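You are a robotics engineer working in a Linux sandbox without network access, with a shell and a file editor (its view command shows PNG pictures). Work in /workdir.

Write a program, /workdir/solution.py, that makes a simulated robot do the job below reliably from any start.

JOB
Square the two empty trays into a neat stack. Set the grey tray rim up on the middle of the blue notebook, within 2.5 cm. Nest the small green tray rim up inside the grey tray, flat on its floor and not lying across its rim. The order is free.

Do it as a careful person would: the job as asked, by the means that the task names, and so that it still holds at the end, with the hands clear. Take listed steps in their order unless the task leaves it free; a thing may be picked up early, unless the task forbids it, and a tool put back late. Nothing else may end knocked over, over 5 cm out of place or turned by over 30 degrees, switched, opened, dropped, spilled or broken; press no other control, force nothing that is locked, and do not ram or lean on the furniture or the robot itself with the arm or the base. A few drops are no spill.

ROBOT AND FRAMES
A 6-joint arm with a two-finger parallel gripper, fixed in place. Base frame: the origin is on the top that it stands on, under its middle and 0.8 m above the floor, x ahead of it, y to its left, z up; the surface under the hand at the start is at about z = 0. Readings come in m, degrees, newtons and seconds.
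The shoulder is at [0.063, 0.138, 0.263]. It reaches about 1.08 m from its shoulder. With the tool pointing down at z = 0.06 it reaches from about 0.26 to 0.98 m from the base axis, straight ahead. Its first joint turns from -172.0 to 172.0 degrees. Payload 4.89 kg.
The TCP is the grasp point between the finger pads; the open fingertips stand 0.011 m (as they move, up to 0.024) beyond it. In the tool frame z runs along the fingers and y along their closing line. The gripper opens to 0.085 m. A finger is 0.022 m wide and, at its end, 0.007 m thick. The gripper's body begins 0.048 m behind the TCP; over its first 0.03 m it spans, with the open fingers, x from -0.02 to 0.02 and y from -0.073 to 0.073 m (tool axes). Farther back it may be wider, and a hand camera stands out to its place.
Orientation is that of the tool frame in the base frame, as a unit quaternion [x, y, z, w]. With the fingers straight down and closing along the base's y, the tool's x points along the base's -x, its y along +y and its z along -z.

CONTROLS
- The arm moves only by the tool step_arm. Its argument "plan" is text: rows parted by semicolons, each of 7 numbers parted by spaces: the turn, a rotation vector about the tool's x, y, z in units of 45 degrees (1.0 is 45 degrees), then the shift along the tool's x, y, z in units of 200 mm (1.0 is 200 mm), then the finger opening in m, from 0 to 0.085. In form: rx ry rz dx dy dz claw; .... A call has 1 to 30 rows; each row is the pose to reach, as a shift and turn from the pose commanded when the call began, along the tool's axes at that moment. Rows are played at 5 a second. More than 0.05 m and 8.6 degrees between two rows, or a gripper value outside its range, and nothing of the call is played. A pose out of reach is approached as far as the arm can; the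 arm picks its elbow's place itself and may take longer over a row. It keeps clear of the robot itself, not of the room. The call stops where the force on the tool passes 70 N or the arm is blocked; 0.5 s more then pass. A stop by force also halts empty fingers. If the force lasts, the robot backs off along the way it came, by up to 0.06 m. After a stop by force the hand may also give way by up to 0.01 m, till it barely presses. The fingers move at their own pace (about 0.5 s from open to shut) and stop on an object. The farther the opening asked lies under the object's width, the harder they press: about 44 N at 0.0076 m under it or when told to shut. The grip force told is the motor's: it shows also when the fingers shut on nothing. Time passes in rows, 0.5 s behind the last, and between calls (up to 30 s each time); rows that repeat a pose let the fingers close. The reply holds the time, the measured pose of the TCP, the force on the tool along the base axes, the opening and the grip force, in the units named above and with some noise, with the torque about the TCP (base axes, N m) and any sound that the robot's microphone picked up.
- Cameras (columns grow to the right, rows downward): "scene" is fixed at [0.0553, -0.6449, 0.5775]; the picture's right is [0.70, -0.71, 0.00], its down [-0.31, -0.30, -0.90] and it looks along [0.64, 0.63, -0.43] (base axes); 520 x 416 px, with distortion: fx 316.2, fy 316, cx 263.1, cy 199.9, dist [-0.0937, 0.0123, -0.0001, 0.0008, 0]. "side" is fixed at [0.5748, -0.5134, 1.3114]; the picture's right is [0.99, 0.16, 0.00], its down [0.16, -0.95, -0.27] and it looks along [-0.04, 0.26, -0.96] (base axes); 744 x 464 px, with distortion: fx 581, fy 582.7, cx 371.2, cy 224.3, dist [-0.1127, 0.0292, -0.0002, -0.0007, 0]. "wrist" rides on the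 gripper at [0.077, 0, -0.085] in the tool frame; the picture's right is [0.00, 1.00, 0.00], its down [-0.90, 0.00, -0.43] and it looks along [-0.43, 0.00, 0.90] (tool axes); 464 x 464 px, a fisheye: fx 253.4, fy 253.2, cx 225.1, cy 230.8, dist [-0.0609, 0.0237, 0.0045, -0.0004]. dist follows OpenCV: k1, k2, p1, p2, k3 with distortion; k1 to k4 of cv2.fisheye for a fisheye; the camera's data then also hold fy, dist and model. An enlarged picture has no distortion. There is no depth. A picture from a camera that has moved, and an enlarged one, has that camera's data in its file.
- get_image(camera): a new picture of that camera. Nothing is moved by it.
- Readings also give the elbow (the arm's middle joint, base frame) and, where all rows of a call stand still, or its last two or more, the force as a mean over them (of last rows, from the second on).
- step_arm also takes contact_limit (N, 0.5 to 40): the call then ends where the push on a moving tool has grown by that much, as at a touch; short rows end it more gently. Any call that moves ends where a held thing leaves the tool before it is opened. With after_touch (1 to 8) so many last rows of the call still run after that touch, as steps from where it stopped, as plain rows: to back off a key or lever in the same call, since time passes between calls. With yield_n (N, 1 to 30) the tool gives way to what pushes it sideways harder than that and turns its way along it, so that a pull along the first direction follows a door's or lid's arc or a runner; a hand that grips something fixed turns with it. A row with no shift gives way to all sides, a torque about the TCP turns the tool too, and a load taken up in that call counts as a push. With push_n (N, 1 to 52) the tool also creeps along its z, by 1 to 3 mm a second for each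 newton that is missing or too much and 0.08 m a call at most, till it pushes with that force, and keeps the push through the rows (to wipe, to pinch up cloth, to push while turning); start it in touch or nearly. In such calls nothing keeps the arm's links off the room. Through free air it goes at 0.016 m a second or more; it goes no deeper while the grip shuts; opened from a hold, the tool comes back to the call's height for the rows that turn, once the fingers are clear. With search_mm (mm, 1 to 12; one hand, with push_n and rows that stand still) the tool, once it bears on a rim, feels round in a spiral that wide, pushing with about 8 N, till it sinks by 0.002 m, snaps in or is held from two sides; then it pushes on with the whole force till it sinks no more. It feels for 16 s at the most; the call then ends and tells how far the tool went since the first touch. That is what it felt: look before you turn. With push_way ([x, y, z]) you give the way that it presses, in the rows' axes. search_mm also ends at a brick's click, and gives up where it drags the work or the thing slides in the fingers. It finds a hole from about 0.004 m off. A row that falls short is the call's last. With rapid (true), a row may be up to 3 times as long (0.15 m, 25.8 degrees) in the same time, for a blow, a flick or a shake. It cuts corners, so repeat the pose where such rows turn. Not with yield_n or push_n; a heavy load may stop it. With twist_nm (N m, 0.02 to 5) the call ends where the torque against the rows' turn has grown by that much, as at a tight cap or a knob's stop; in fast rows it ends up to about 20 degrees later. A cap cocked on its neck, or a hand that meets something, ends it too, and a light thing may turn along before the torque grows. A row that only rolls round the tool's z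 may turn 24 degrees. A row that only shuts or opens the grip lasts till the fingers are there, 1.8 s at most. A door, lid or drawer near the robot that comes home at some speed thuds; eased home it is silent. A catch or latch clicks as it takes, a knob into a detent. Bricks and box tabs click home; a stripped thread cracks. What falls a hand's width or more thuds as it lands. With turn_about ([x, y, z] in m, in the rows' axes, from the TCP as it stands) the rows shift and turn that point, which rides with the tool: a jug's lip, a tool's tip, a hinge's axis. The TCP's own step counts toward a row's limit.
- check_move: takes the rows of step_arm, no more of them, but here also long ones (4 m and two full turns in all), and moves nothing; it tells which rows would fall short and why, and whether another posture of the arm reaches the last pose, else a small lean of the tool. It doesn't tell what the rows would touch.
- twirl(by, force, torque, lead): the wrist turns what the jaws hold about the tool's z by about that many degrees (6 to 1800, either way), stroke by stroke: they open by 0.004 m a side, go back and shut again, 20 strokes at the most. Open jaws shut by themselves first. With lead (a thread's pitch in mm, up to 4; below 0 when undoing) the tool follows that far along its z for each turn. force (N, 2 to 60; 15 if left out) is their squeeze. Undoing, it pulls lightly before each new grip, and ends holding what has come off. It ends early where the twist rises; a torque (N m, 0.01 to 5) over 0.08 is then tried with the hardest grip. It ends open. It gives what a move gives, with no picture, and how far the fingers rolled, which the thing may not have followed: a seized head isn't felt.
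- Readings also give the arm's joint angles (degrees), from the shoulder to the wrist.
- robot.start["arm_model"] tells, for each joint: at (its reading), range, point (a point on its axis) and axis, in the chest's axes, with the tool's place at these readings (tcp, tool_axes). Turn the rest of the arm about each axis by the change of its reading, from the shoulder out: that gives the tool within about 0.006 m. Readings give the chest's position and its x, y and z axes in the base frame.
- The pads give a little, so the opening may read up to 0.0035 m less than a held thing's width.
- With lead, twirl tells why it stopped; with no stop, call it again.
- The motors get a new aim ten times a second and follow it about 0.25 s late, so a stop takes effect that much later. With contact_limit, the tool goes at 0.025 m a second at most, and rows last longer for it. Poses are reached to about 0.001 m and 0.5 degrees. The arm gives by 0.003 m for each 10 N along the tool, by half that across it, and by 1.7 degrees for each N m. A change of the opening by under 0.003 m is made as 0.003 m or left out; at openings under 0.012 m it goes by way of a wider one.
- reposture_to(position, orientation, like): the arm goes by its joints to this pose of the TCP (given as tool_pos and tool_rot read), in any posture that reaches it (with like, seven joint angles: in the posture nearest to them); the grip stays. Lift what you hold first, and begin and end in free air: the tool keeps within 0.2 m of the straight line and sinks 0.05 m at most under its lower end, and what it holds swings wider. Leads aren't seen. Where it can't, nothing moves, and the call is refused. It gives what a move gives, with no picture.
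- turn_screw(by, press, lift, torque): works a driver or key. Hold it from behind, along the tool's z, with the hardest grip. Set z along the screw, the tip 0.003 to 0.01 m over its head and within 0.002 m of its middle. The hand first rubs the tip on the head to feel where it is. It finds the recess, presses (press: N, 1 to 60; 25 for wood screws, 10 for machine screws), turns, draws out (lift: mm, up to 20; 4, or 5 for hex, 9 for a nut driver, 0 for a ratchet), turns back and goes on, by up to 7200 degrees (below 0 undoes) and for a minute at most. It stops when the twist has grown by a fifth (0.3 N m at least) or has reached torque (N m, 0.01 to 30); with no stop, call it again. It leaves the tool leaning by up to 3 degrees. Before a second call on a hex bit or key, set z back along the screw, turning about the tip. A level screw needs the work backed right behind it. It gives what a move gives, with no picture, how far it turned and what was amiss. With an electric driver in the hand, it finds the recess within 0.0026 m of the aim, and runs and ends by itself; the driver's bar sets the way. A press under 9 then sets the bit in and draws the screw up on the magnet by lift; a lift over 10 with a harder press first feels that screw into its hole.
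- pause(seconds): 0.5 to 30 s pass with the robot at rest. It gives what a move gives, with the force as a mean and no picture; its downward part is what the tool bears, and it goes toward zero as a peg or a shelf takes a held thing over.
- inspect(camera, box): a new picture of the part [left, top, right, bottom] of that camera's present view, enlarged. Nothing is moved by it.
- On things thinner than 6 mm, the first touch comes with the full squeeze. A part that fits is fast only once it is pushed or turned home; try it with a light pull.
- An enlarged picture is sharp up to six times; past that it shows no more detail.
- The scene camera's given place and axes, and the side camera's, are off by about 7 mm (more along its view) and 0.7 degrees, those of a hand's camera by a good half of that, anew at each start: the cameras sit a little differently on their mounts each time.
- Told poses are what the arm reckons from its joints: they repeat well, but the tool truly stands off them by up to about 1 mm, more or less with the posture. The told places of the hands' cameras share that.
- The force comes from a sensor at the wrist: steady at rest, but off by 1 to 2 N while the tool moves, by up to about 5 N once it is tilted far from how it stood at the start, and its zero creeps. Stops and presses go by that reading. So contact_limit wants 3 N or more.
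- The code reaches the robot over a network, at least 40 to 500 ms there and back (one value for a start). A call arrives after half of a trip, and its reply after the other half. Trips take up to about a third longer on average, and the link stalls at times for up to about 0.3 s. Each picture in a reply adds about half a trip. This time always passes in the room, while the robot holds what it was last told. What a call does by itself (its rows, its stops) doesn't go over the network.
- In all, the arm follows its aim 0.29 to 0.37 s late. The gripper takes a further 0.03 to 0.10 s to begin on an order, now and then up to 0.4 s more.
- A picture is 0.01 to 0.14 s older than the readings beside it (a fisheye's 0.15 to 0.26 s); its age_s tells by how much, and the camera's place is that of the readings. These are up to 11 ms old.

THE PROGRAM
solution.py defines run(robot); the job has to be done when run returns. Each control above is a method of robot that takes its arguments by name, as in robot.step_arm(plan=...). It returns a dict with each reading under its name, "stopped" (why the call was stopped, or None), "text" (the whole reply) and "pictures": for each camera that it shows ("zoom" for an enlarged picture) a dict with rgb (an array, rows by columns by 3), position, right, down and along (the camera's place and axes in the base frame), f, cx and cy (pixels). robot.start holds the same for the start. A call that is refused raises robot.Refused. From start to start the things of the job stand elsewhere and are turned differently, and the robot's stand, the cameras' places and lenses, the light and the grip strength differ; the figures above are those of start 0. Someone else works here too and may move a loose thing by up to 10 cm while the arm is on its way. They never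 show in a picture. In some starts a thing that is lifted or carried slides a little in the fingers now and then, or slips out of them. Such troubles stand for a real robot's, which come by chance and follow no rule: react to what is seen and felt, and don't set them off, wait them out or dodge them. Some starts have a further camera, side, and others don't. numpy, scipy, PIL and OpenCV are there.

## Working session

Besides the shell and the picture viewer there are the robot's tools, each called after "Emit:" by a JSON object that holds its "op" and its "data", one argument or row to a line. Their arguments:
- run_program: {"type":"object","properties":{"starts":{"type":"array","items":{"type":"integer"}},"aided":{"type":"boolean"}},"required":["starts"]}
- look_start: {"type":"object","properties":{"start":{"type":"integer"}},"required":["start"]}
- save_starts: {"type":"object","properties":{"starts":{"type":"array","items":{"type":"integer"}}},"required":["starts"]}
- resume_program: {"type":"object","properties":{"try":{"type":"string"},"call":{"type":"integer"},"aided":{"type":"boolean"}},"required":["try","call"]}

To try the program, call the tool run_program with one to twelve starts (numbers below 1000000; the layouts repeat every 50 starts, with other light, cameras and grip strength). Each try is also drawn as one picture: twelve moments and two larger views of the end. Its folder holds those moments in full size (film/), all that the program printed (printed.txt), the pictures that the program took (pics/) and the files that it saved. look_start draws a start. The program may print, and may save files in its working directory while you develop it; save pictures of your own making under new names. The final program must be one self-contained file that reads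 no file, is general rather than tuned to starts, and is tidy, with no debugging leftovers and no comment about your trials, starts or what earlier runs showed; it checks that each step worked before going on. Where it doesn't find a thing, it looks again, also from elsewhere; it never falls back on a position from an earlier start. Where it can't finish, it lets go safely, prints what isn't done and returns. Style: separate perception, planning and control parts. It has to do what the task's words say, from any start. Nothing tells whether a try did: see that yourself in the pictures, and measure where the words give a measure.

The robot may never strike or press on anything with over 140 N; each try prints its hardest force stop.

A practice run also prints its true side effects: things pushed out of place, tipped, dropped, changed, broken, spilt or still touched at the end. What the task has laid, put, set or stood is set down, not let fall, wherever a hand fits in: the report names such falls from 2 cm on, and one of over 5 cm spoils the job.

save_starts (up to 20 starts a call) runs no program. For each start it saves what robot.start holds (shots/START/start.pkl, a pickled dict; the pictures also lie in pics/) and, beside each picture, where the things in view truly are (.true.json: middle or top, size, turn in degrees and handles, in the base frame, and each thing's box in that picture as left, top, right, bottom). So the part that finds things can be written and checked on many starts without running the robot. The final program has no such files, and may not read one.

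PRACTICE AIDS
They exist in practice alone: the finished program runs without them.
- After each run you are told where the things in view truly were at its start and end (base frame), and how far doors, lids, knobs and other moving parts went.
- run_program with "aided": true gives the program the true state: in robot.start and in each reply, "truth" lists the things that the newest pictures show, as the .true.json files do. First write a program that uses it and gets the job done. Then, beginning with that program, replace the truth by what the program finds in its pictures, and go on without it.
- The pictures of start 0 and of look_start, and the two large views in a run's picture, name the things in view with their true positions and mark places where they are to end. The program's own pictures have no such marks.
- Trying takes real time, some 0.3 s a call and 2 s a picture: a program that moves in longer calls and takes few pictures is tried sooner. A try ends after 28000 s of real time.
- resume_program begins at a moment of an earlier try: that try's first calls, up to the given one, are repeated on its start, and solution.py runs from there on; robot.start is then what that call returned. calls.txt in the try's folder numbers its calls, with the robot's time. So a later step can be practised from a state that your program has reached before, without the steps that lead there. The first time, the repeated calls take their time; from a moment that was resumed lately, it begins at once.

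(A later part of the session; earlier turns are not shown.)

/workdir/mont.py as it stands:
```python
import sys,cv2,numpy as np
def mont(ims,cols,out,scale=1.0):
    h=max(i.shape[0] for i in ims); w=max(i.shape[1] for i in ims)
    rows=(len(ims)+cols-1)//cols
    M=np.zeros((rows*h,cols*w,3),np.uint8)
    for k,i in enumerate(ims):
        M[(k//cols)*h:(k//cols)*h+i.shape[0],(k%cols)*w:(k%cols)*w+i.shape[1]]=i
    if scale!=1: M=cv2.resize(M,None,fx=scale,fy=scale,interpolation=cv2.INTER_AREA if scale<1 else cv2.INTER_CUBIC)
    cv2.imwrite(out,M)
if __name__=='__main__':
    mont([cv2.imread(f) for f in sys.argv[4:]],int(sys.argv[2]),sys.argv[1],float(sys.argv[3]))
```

View /workdir/view/a.png

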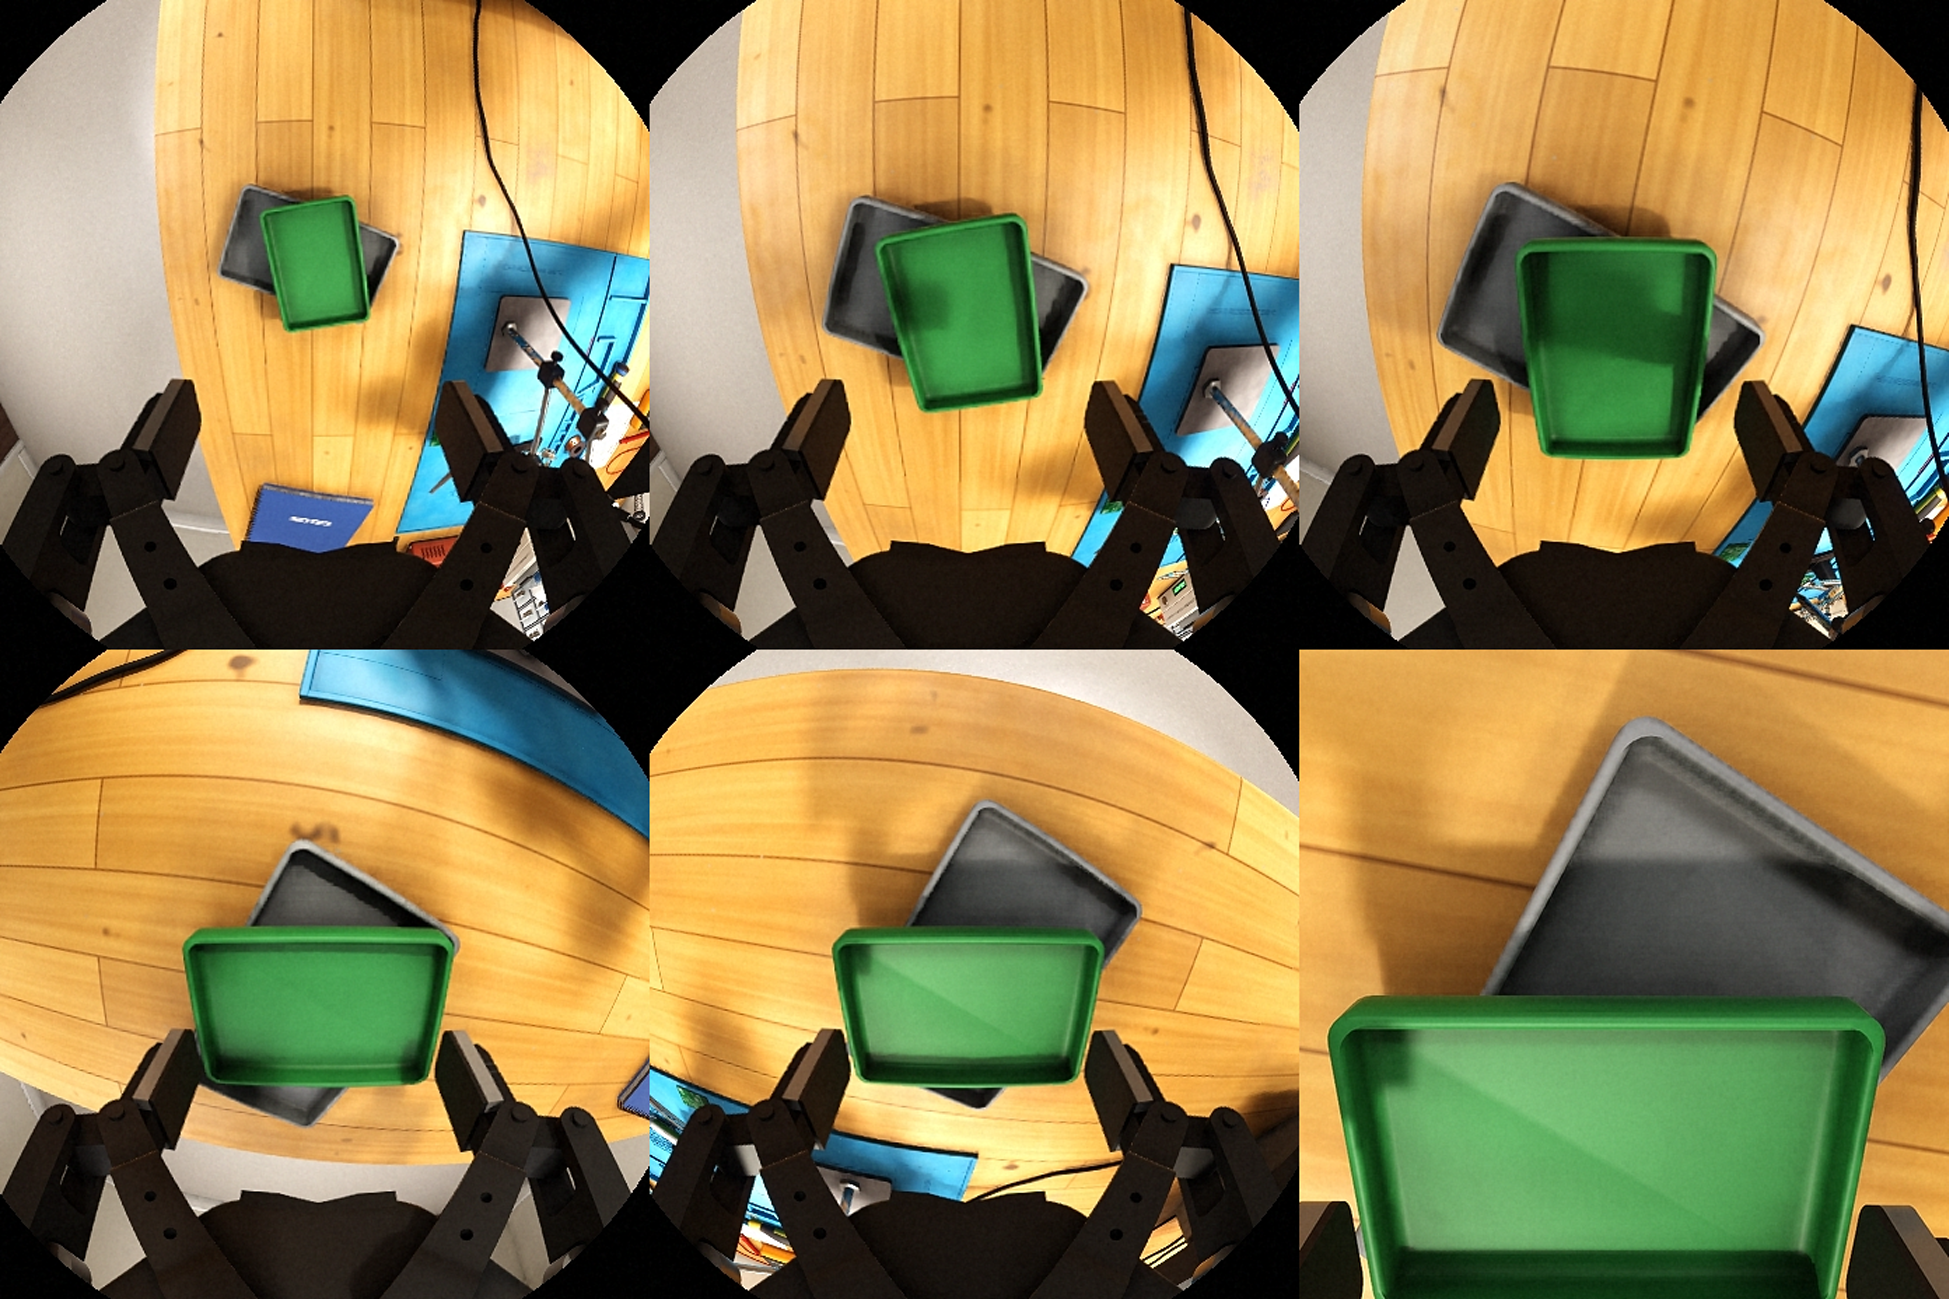

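View /workdir/runs/003_start0/pics/017_zoom.png

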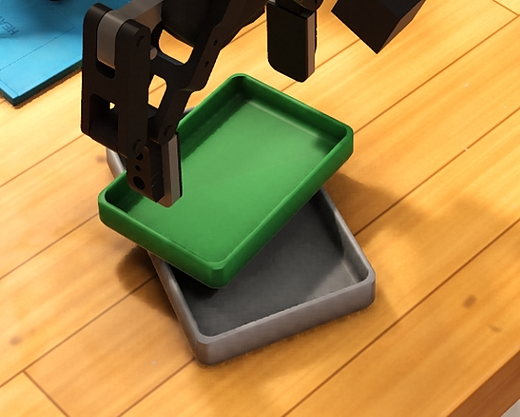

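```bash
cd /workdir; cat > lib.py <<'E'
import numpy as np, cv2, json, pickle
def project(p, P):
    P=np.asarray(P,float)
    A=np.array([p['right'],p['down'],p['along']],float)
    c=(P-np.asarray(p['position']))@A.T
    x,y,z=c[...,0],c[...,1],c[...,2]
    m=p.get('model')
    if m=='fisheye':
        r=np.hypot(x,y); th=np.arctan2(r,z); k=p['dist']
        t2=th*th
        d=th*(1+t2*(k[0]+t2*(k[1]+t2*(k[2]+t2*k[3]))))/np.maximum(r,1e-9)
        u,v=x*d,y*d
    else:
        u,v=x/z,y/z
        if m=='radial':
            k1,k2,p1,p2,k3=p['dist']; r2=u*u+v*v
            s=1+r2*(k1+r2*(k2+r2*k3))
            u,v=u*s+2*p1*u*v+p2*(r2+2*u*u), v*s+p1*(r2+2*v*v)+2*p2*u*v
    return np.stack([p['f']*u+p['cx'],p.get('fy',p['f'])*v+p['cy']],-1)
def load(path):
    p=json.load(open(path.replace('.png','.json'))); p['rgb']=cv2.imread(path)[...,::-1].copy(); return p
def rect(p,c,yaw,z,hx,hy,res):
    xs=np.arange(-hx,hx+1e-9,res); ys=np.arange(-hy,hy+1e-9,res)
    X,Y=np.meshgrid(xs,-ys); a=np.radians(yaw)
    P=np.stack([c[0]+X*np.cos(a)-Y*np.sin(a),c[1]+X*np.sin(a)+Y*np.cos(a),np.full_like(X,z)],-1)
    uv=project(p,P).astype(np.float32)
    return cv2.remap(p['rgb'],uv[...,0],uv[...,1],cv2.INTER_CUBIC)
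E
cat > t1.py <<'E'
from lib import *; from mont import mont
ims=[]
for n in ['007_wrist','012_wrist','015_wrist','016_zoom']:
    p=load(f'runs/003_start0/pics/{n}.png')
    for c,yaw,z,L,W in [((0.4,-0.22),70,0.016,.13,.08),((0.405,-0.211),10,0.030,.1,.07)]:
        res=0.0002
        im=rect(p,c,yaw,z,.08,.05,res)[...,::-1].copy()
        for t,col in ((0,(0,0,255)),(0.003,(255,0,255))):
            cv2.rectangle(im,(round((.08-L/2+t)/res),round((.05-W/2+t)/res)),(round((.08+L/2-t)/res),round((.05+W/2-t)/res)),col,1)
        ims.append(im)
mont(ims,2,'view/a.png')
E
python3 t1.py
```

```text
(no output)
```

View /workdir/view/a.png

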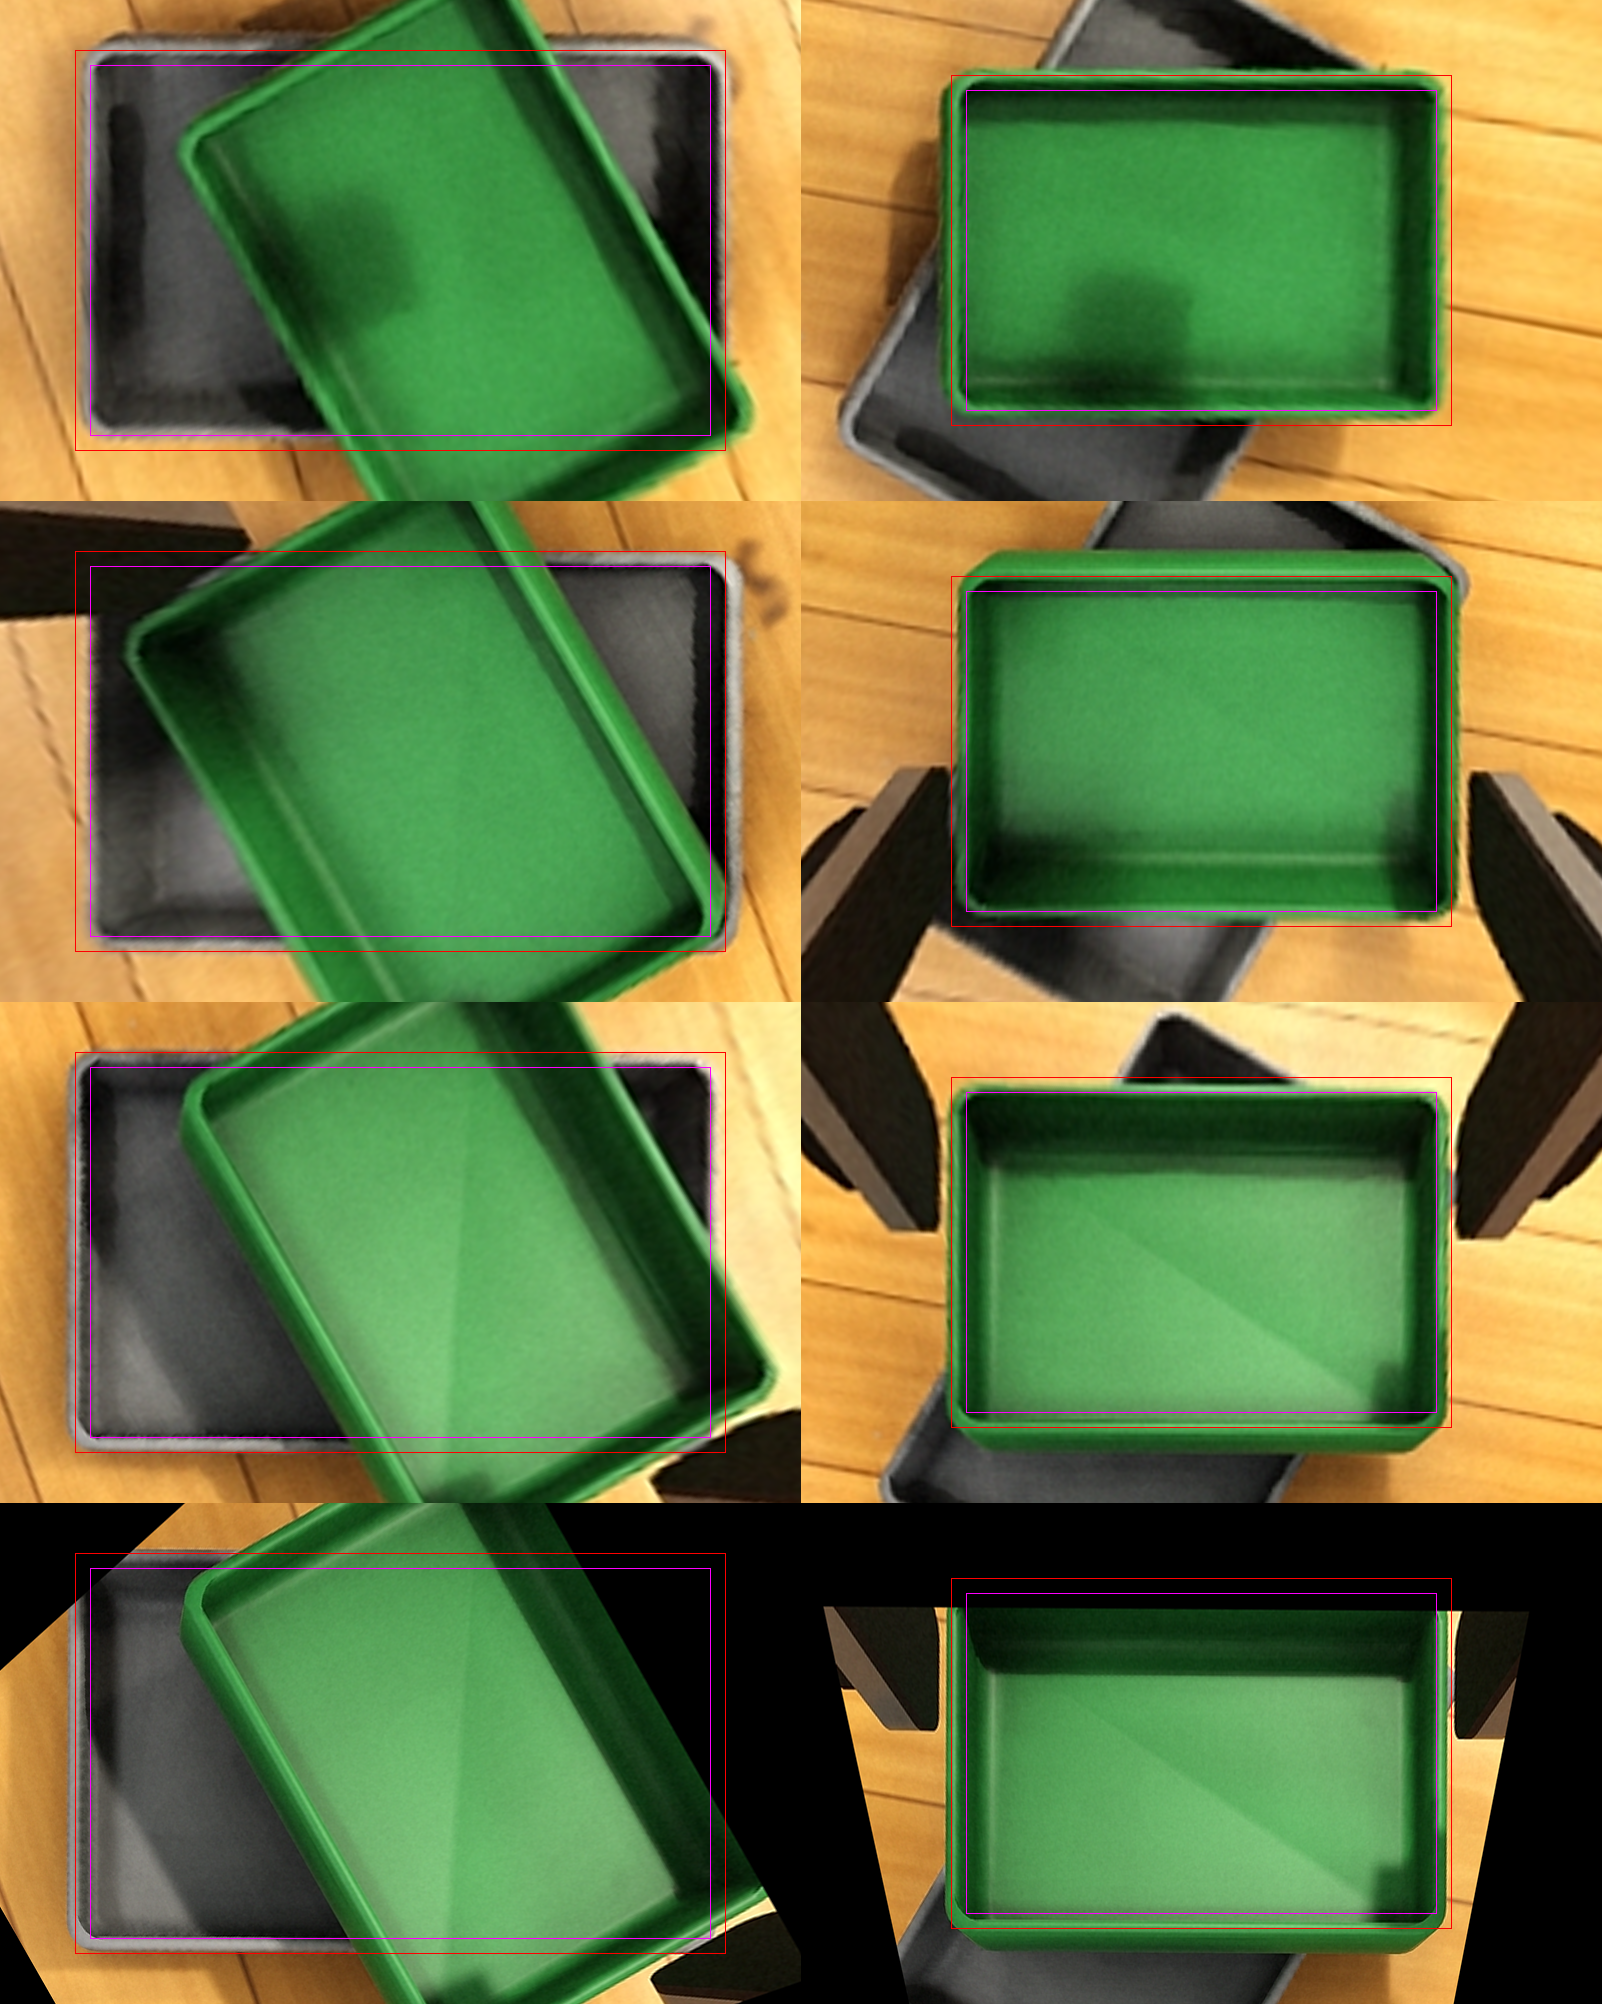

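```bash
cd /workdir; cat > solution.py <<'E'
import numpy as np, pickle
from scipy.spatial.transform import Rotation as Rot

def down(yaw):
    return Rot.from_euler('z', yaw, degrees=True) * Rot.from_quat([0, 1, 0, 0])

class Arm:
    def __init__(s, robot):
        s.r = robot; s.last = robot.start; s.w = 0.085
        s.p = np.array(s.last['tool_pos']); s.R = Rot.from_quat(s.last['tool_rot'])
    def go(s, p, R=None, w=None, step=0.04, hold=0, **kw):
        p = np.array(p, float); R = s.R if R is None else R
        w = s.w if w is None else w
        d = s.R.inv().apply(p - s.p); rv = (s.R.inv() * R).as_rotvec(degrees=True)
        n = int(max(1, np.ceil(np.linalg.norm(d) / step), np.ceil(np.linalg.norm(rv) / 8)))
        rows = ['%.5f %.5f %.5f %.5f %.5f %.5f %.4f' % (*(rv * k / n / 45), *(d * k / n / 0.2), w) for k in range(1, n + 1)]
        rows += rows[-1:] * hold
        s.last = l = s.r.step_arm(plan=';'.join(rows), **kw)
        s.p, s.R, s.w = p, R, w
        if s.last['stopped']:
            s.p = np.array(s.last['tool_pos']); s.R = Rot.from_quat(s.last['tool_rot'])
        print('goal', p.round(4), w, '|', l['clock'], l['tool_pos'], l['tool_rot'], l['wrist_force'], l['moment'], l['width'], l['grasp_force'], l['stopped'], [k for k in l if k not in robot_keys])
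        return s.last
robot_keys = set()
def run(robot):
    robot_keys.update(robot.start.keys()); robot_keys.add("joints allow a turn about the tool's z of")
    a = Arm(robot)
    log = []
    def snap(tag, zoom=None):
        r = robot.get_image(camera='wrist'); log.append((tag, a.last, r))
        T = {t['name']: t for t in r['truth']}
        print(tag, [(n[:5], T[n]['centre'], T[n]['yaw'], T[n]['tilt']) for n in ('green pass tray', 'grey cell tray', 'notebook') if n in T])
        if zoom: robot.inspect(camera='scene', box=zoom)
        return T
    T = {t['name']: t for t in robot.start['truth']}
    nb = T['notebook']
    g = np.array(T['green pass tray']['centre'])
    a.go([*a.p[:2], 0.40])
    a.go([g[0] + 0.02, g[1], 0.40])
    a.go([g[0], g[1], 0.12], down(-80), w=0.02)
    T = snap('over')
    u = lambda d: np.array([np.cos(np.radians(d)), np.sin(np.radians(d)), 0])
    Z = [195, 255, 290, 345]
    gp = np.array(T['green pass tray']['centre']) + u(10) * 0.0488
    a.go([*gp[:2], 0.07]); snap('pre')
    a.go([*gp[:2], 0.016 + 0.005 + 0.024], step=0.005, contact_limit=5); snap('down', Z)
    a.go(a.p, w=0.0, hold=2); snap('shut', Z)
    a.go(a.p + [0, 0, 0.015], step=0.005, hold=2); snap('lift', Z)
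    q = np.array(T['grey cell tray']['centre']) + u(70) * (0.0488 - 0.004)
    a.go([*q[:2], a.p[2]], down(-20)); snap('turned', Z)
    a.go([*q[:2], 0.02], step=0.004, contact_limit=4); snap('in', Z)
    a.go(a.p, w=0.012, hold=2); snap('open', Z)
    a.go([*a.p[:2], 0.07], step=0.01); T = snap('up', Z)
    q = np.array(T['grey cell tray']['centre']) + u(70) * 0.0638
    a.go([*q[:2], 0.06])
    a.go([*q[:2], 0.005 + 0.024], step=0.005, contact_limit=5); snap('down', Z)
    a.go(a.p, w=0.0, hold=2); snap('shut', Z)
    a.go(a.p + [0, 0, 0.028], step=0.007, hold=2); snap('lift', Z)
    q = np.array(nb['centre']) + u(nb['yaw']) * 0.0638
    a.go([*q[:2], a.p[2]], down(nb['yaw'] - 90), step=0.025); snap('there', [290, 200, 385, 290])
    a.go([*q[:2], 0.03], step=0.004, contact_limit=4); snap('set', [290, 200, 385, 290])
    a.go(a.p, w=0.012, hold=2); snap('open')
    a.go([*a.p[:2], 0.15], step=0.02); T = snap('up', [290, 200, 385, 290])
    pickle.dump(log, open('log.pkl', 'wb'))
E
```

```text
(no output)
```

Emit:
{"op": "run_program", "data": {
  "starts": [0],
  "aided": true
}}

```text
start 0: the program ran to its end; ended at 38 s after 48 calls; force stops 0; side effects: none; picture: runs/004_start0/film.png
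truly, at the start (base frame, m): grey cell tray middle [0.4, -0.22, 0.008], turned 70.0 degrees; notebook middle [0.806, -0.235, 0.007], turned 75.0 degrees; green pass tray middle [0.405, -0.211, 0.023], turned 10.0 degrees; soldering iron middle [0.541, -0.023, 0.139], turned 94.0 degrees; helping hands bar middle [0.652, 0.056, 0.067], turned to 0.0 degrees (shut 0.0, open 35.0); extractor arm middle [0.364, 0.226, 0.257], turned to 0.0 degrees (shut 0.0, open 40.0); alligator clip middle [0.599, 0.021, 0.055], turned to -0.0 degrees (shut 0.0, open 90.0); alligator clip lever middle [0.599, 0.007, 0.058], turned to -0.2 degrees (shut -3.0, open 22.0); alligator clip lever middle [0.712, 0.026, 0.063], turned to -0.1 degrees (shut 0.0, open 22.0); alligator clip middle [0.712, 0.034, 0.06], turned to 0.0 degrees (shut 0.0, open 90.0); prototype circuit board middle [0.596, -0.017, 0.051], turned 2.0 degrees; helping hands stand middle [0.658, 0.065, 0.033], turned 0.0 degrees; screwdriver middle [0.576, 0.185, 0.013], turned 0.0 degrees; copper wire spool middle [0.656, 0.169, 0.012], turned 0.0 degrees; used solder braid middle [0.618, 0.161, 0.004], turned 0.0 degrees; silicone work mat middle [0.6, 0.059, 0.006], turned 0.0 degrees
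truly, at the end (base frame, m): grey cell tray middle [0.807, -0.234, 0.021], turned 75.0 degrees; notebook middle [0.806, -0.235, 0.007], turned 75.0 degrees; green pass tray middle [0.805, -0.244, 0.024], turned 75.0 degrees; antistatic brush middle [0.915, -0.082, 0.008], turned 0.0 degrees; hot plate switch middle [0.958, -0.058, 0.03], turned to -12.0 degrees (shut -12.0, open 12.0); reflow hot plate middle [0.92, 0.01, 0.036], turned 0.0 degrees; alligator clip lever middle [0.712, 0.026, 0.063], turned to -0.1 degrees (shut 0.0, open 22.0); tweezers middle [0.665, -0.033, 0.004], turned 0.0 degrees; alligator clip middle [0.712, 0.034, 0.06], turned to 0.0 degrees (shut 0.0, open 90.0); tweezers arm middle [0.666, -0.031, 0.007], turned to -0.0 degrees (shut 0.0, open 2.0); solder paste syringe middle [0.678, 0.0, 0.015], turned 0.0 degrees; bare circuit board middle [0.603, -0.069, 0.004], turned -180.0 degrees; prototype circuit board middle [0.596, -0.017, 0.051], turned 2.0 degrees; syringe plunger middle [0.622, 0.001, 0.017], slid to 0.0 (shut 0.0, open 0.027); chip inductor middle [0.626, -0.005, 0.004], turned 0.0 degrees; helping hands bar middle [0.652, 0.056, 0.067], turned to 0.0 degrees (shut 0.0, open 35.0)
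truly, parts that move: helping hands bar turns from 0 (shut) to 35 (open) degrees: 0 at the start, 0 to 0 on the way, 0 at the end; extractor arm turns from 0 (shut) to 40 (open) degrees: 0 at the start, 0 to 0 on the way, 0 at the end; alligator clip turns from 0 (shut) to 90 (open) degrees: -0 at the start, -0 to -0 on the way, -0 at the end; alligator clip lever turns from -3 (shut) to 22 (open) degrees: -0.2 at the start, -0.2 to -0.2 on the way, -0.2 at the end; alligator clip lever turns from 0 (shut) to 22 (open) degrees: -0.1 at the start, -0.1 to -0.1 on the way, -0.1 at the end; alligator clip turns from 0 (shut) to 90 (open) degrees: 0 at the start, 0 to 0 on the way, 0 at the end; alligator clip lever turns from -3 (shut) to 22 (open) degrees: -0.2 at the start, -0.2 to -0.2 on the way, -0.2 at the end; alligator clip turns from 0 (shut) to 90 (open) degrees: -0 at the start, -0 to -0 on the way, 0 at the end
n', [0.4, -0.222, 0.011], 70.0, 0), ('grey ', [0.401, -0.216, 0.008], 70.0, 0), ('noteb', [0.806, -0.235, 0.007], 75.0, 0)]
goal [ 0.4228 -0.156   0.06  ] 0.012 | 22.3 [0.4224, -0.156, 0.0602] [0.175, 0.984, -0.002, 0.0] [0.2, 0.0, 0.3] [0.01, 0.03, 0.0] 0.012 0.0 None []
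goal [ 0.4228 -0.156   0.029 ] 0.012 | 24.3 [0.4221, -0.1561, 0.0288] [0.175, 0.984, -0.002, 0.001] [0.0, 0.4, 0.1] [-0.04, 0.01, 0.03] 0.012 0.0 None []
down [('green', [0.4, -0.222, 0.011], 70.0, 0), ('grey ', [0.401, -0.216, 0.008], 70.0, 0), ('noteb', [0.806, -0.235, 0.007], 75.0, 0)]
goal [ 0.4228 -0.156   0.029 ] 0.0 | 25.9 [0.4221, -0.1562, 0.0288] [0.175, 0.984, -0.002, 0.001] [0.2, 0.1, 0.3] [-0.05, 0.03, 0.04] 0.0029 38.9 None ['mean force']
shut [('green', [0.4, -0.222, 0.011], 70.0, 0), ('grey ', [0.401, -0.216, 0.008], 70.0, 0), ('noteb', [0.806, -0.235, 0.007], 75.0, 0)]
goal [ 0.4228 -0.156   0.057 ] 0.0 | 27.9 [0.4219, -0.1552, 0.057] [0.175, 0.984, -0.001, 0.001] [0.3, 0.7, -1.5] [-0.01, 0.03, 0.0] 0.0029 39.0 None ['mean force']
lift [('green', [0.4, -0.221, 0.039], 70.0, 0), ('grey ', [0.401, -0.215, 0.036], 70.0, 0), ('noteb', [0.806, -0.235, 0.007], 75.0, 0)]
goal [ 0.8225 -0.1734  0.057 ] 0.0 | 32.1 [0.8219, -0.1716, 0.0569] [0.13, 0.992, 0.0, -0.001] [-0.4, 0.3, -0.8] [0.03, -0.05, 0.02] 0.0029 38.8 None []
there [('green', [0.806, -0.239, 0.038], 75.0, 1), ('grey ', [0.806, -0.233, 0.035], 75.0, 1), ('noteb', [0.806, -0.235, 0.007], 75.0, 0)]
goal [ 0.8225 -0.1734  0.03  ] 0.0 | 34.1 [0.8228, -0.1721, 0.0419] [0.13, 0.992, -0.002, 0.001] [0.2, 0.1, 0.6] [0.03, 0.05, 0.01] 0.0029 38.1 stopped in row 6: the force on the tool changed by as much as was asked; the commanded pose now lies on the row's line, as far along as the tool got ['stopped in row 6']
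set [('green', [0.806, -0.24, 0.024], 75.0, 0), ('grey ', [0.807, -0.234, 0.021], 75.0, 0), ('noteb', [0.806, -0.235, 0.007], 75.0, 0)]
goal [ 0.8228 -0.1721  0.0419] 0.012 | 35.5 [0.8226, -0.172, 0.0416] [0.13, 0.992, 0.001, -0.002] [0.1, 0.3, 0.2] [-0.05, 0.04, 0.01] 0.012 0.1 None ['mean force']
open [('green', [0.805, -0.244, 0.024], 75.0, 0), ('grey ', [0.807, -0.234, 0.021], 75.0, 0), ('noteb', [0.806, -0.235, 0.007], 75.0, 0)]
goal [ 0.8228 -0.1721  0.15  ] 0.012 | 37.4 [0.8224, -0.173, 0.1497] [0.13, 0.992, 0.001, -0.001] [0.0, 0.3, -0.4] [-0.04, 0.01, -0.02] 0.012 0.0 None []
up [('green', [0.805, -0.244, 0.024], 75.0, 0), ('grey ', [0.807, -0.234, 0.021], 75.0, 0), ('noteb', [0.806, -0.235, 0.007], 75.0, 0)]
```

```bash
cd /workdir; head -22 runs/004_start0/printed.txt | cut -c1-330; R=runs/004_start0/pics; python3 mont.py view/a.png 4 1 $(ls $R/*_wrist.png | tail -n +2); python3 mont.py view/b.png 4 0.9 $R/*_zoom.png
```

```text
goal [0.6006 0.1203 0.4   ] 0.085 | 1.2 [0.6004, 0.1208, 0.4003] [0.0, 1.0, -0.001, 0.0] [-0.3, -0.1, -0.3] [0.02, -0.02, -0.02] 0.0851 0.0 None []
goal [ 0.425 -0.211  0.4  ] 0.085 | 4.0 [0.4245, -0.2109, 0.3997] [0.0, 1.0, 0.001, 0.0] [0.2, 0.4, 0.5] [-0.06, 0.04, -0.01] 0.0851 0.1 None []
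goal [ 0.405 -0.211  0.12 ] 0.02 | 6.9 [0.4044, -0.2108, 0.1203] [0.641, 0.767, 0.002, -0.001] [0.4, 0.4, 0.2] [-0.07, 0.06, 0.01] 0.0199 0.1 None []
over [('green', [0.405, -0.211, 0.023], 10.0, 0), ('grey ', [0.4, -0.22, 0.008], 70.0, 0), ('noteb', [0.806, -0.235, 0.007], 75.0, 0)]
goal [ 0.4531 -0.2025  0.07  ] 0.02 | 8.0 [0.4534, -0.202, 0.0702] [0.644, 0.765, -0.001, 0.001] [0.1, 0.3, 0.3] [-0.05, 0.01, 0.0] 0.0199 0.1 None []
pre [('green', [0.405, -0.211, 0.023], 10.0, 0), ('grey ', [0.4, -0.22, 0.008], 70.0, 0), ('noteb', [0.806, -0.235, 0.007], 75.0, 0)]
goal [ 0.4531 -0.2025  0.045 ] 0.02 | 9.9 [0.4532, -0.2023, 0.0454] [0.644, 0.765, 0.001, 0.002] [0.0, 0.2, 0.5] [-0.03, 0.01, 0.0] 0.0199 0.1 None []
down [('green', [0.405, -0.211, 0.023], 10.0, 0), ('grey ', [0.4, -0.22, 0.008], 70.0, 0), ('noteb', [0.806, -0.235, 0.007], 75.0, 0)]
goal [ 0.4531 -0.2025  0.045 ] 0.0 | 11.5 [0.4532, -0.2022, 0.0454] [0.644, 0.765, 0.0, 0.002] [0.1, 0.2, 0.5] [-0.05, 0.01, 0.01] 0.0029 38.7 None ['mean force']
shut [('green', [0.406, -0.211, 0.023], 10.0, 0), ('grey ', [0.4, -0.22, 0.008], 70.0, 0), ('noteb', [0.806, -0.235, 0.007], 75.0, 0)]
goal [ 0.4531 -0.2025  0.06  ] 0.0 | 13.3 [0.4532, -0.2021, 0.0597] [0.644, 0.765, 0.001, 0.002] [0.0, 0.2, -1.1] [-0.02, -0.03, -0.03] 0.0029 38.7 None ['mean force']
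lift [('green', [0.406, -0.211, 0.037], 10.0, 0), ('grey ', [0.4, -0.22, 0.008], 70.0, 0), ('noteb', [0.806, -0.235, 0.007], 75.0, 0)]
goal [ 0.4153 -0.1779  0.06  ] 0.0 | 15.7 [0.4155, -0.178, 0.0605] [0.175, 0.985, -0.002, -0.001] [0.2, 0.1, -0.8] [0.04, 0.02, 0.01] 0.0029 38.6 None []
turned [('green', [0.399, -0.224, 0.038], 70.0, 0), ('grey ', [0.4, -0.22, 0.008], 70.0, 0), ('noteb', [0.806, -0.235, 0.007], 75.0, 0)]
goal [ 0.4153 -0.1779  0.02  ] 0.0 | 18.1 [0.4158, -0.1782, 0.0335] [0.175, 0.984, -0.002, 0.001] [0.4, 0.4, 0.7] [-0.06, -0.01, 0.02] 0.0029 38.6 stopped in row 9: the force on the tool changed by as much as was asked; the commanded pose now lies on the row's line, as far along as the tool got ['stopped in row 9']
in [('green', [0.4, -0.224, 0.011], 70.0, 0), ('grey ', [0.4, -0.22, 0.008], 70.0, 0), ('noteb', [0.806, -0.235, 0.007], 75.0, 0)]
goal [ 0.4158 -0.1782  0.0335] 0.012 | 19.7 [0.4153, -0.1774, 0.0333] [0.175, 0.984, -0.002, 0.001] [0.3, 0.0, -0.1] [0.0, 0.05, 0.01] 0.012 0.1 None ['mean force']
open [('green', [0.4, -0.222, 0.011], 70.0, 0), ('grey ', [0.401, -0.216, 0.008], 70.0, 0), ('noteb', [0.806, -0.235, 0.007], 75.0, 0)]
goal [ 0.4158 -0.1782  0.07  ] 0.012 | 21.3 [0.4154, -0.1776, 0.0701] [0.175, 0.984, -0.002, 0.001] [-0.3, 0.3, -0.3] [-0.03, -0.03, -0.01] 0.012 0.0 None []
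up [('green', [0.4, -0.222, 0.011], 70.0, 0), ('grey ', [0.401, -0.216, 0.008], 70.0, 0), ('noteb', [0.806, -0.235, 0.007], 75.0, 0)]
goal [ 0.4228 -0.156   0.06  ] 0.012 | 22.3 [0.4224, -0.156, 0.0602] [0.175, 0.984, -0.002, 0.0] [0.2, 0.0, 0.3] [0.01, 0.03, 0.0] 0.012 0.0 None []
goal [ 0.4228 -0.156   0.029 ] 0.012 | 24.3 [0.4221, -0.1561, 0.0288] [0.175, 0.984, -0.002, 0.001] [0.0, 0.4, 0.1] [-0.04, 0.01, 0.03] 0.012 0.0 None []
```

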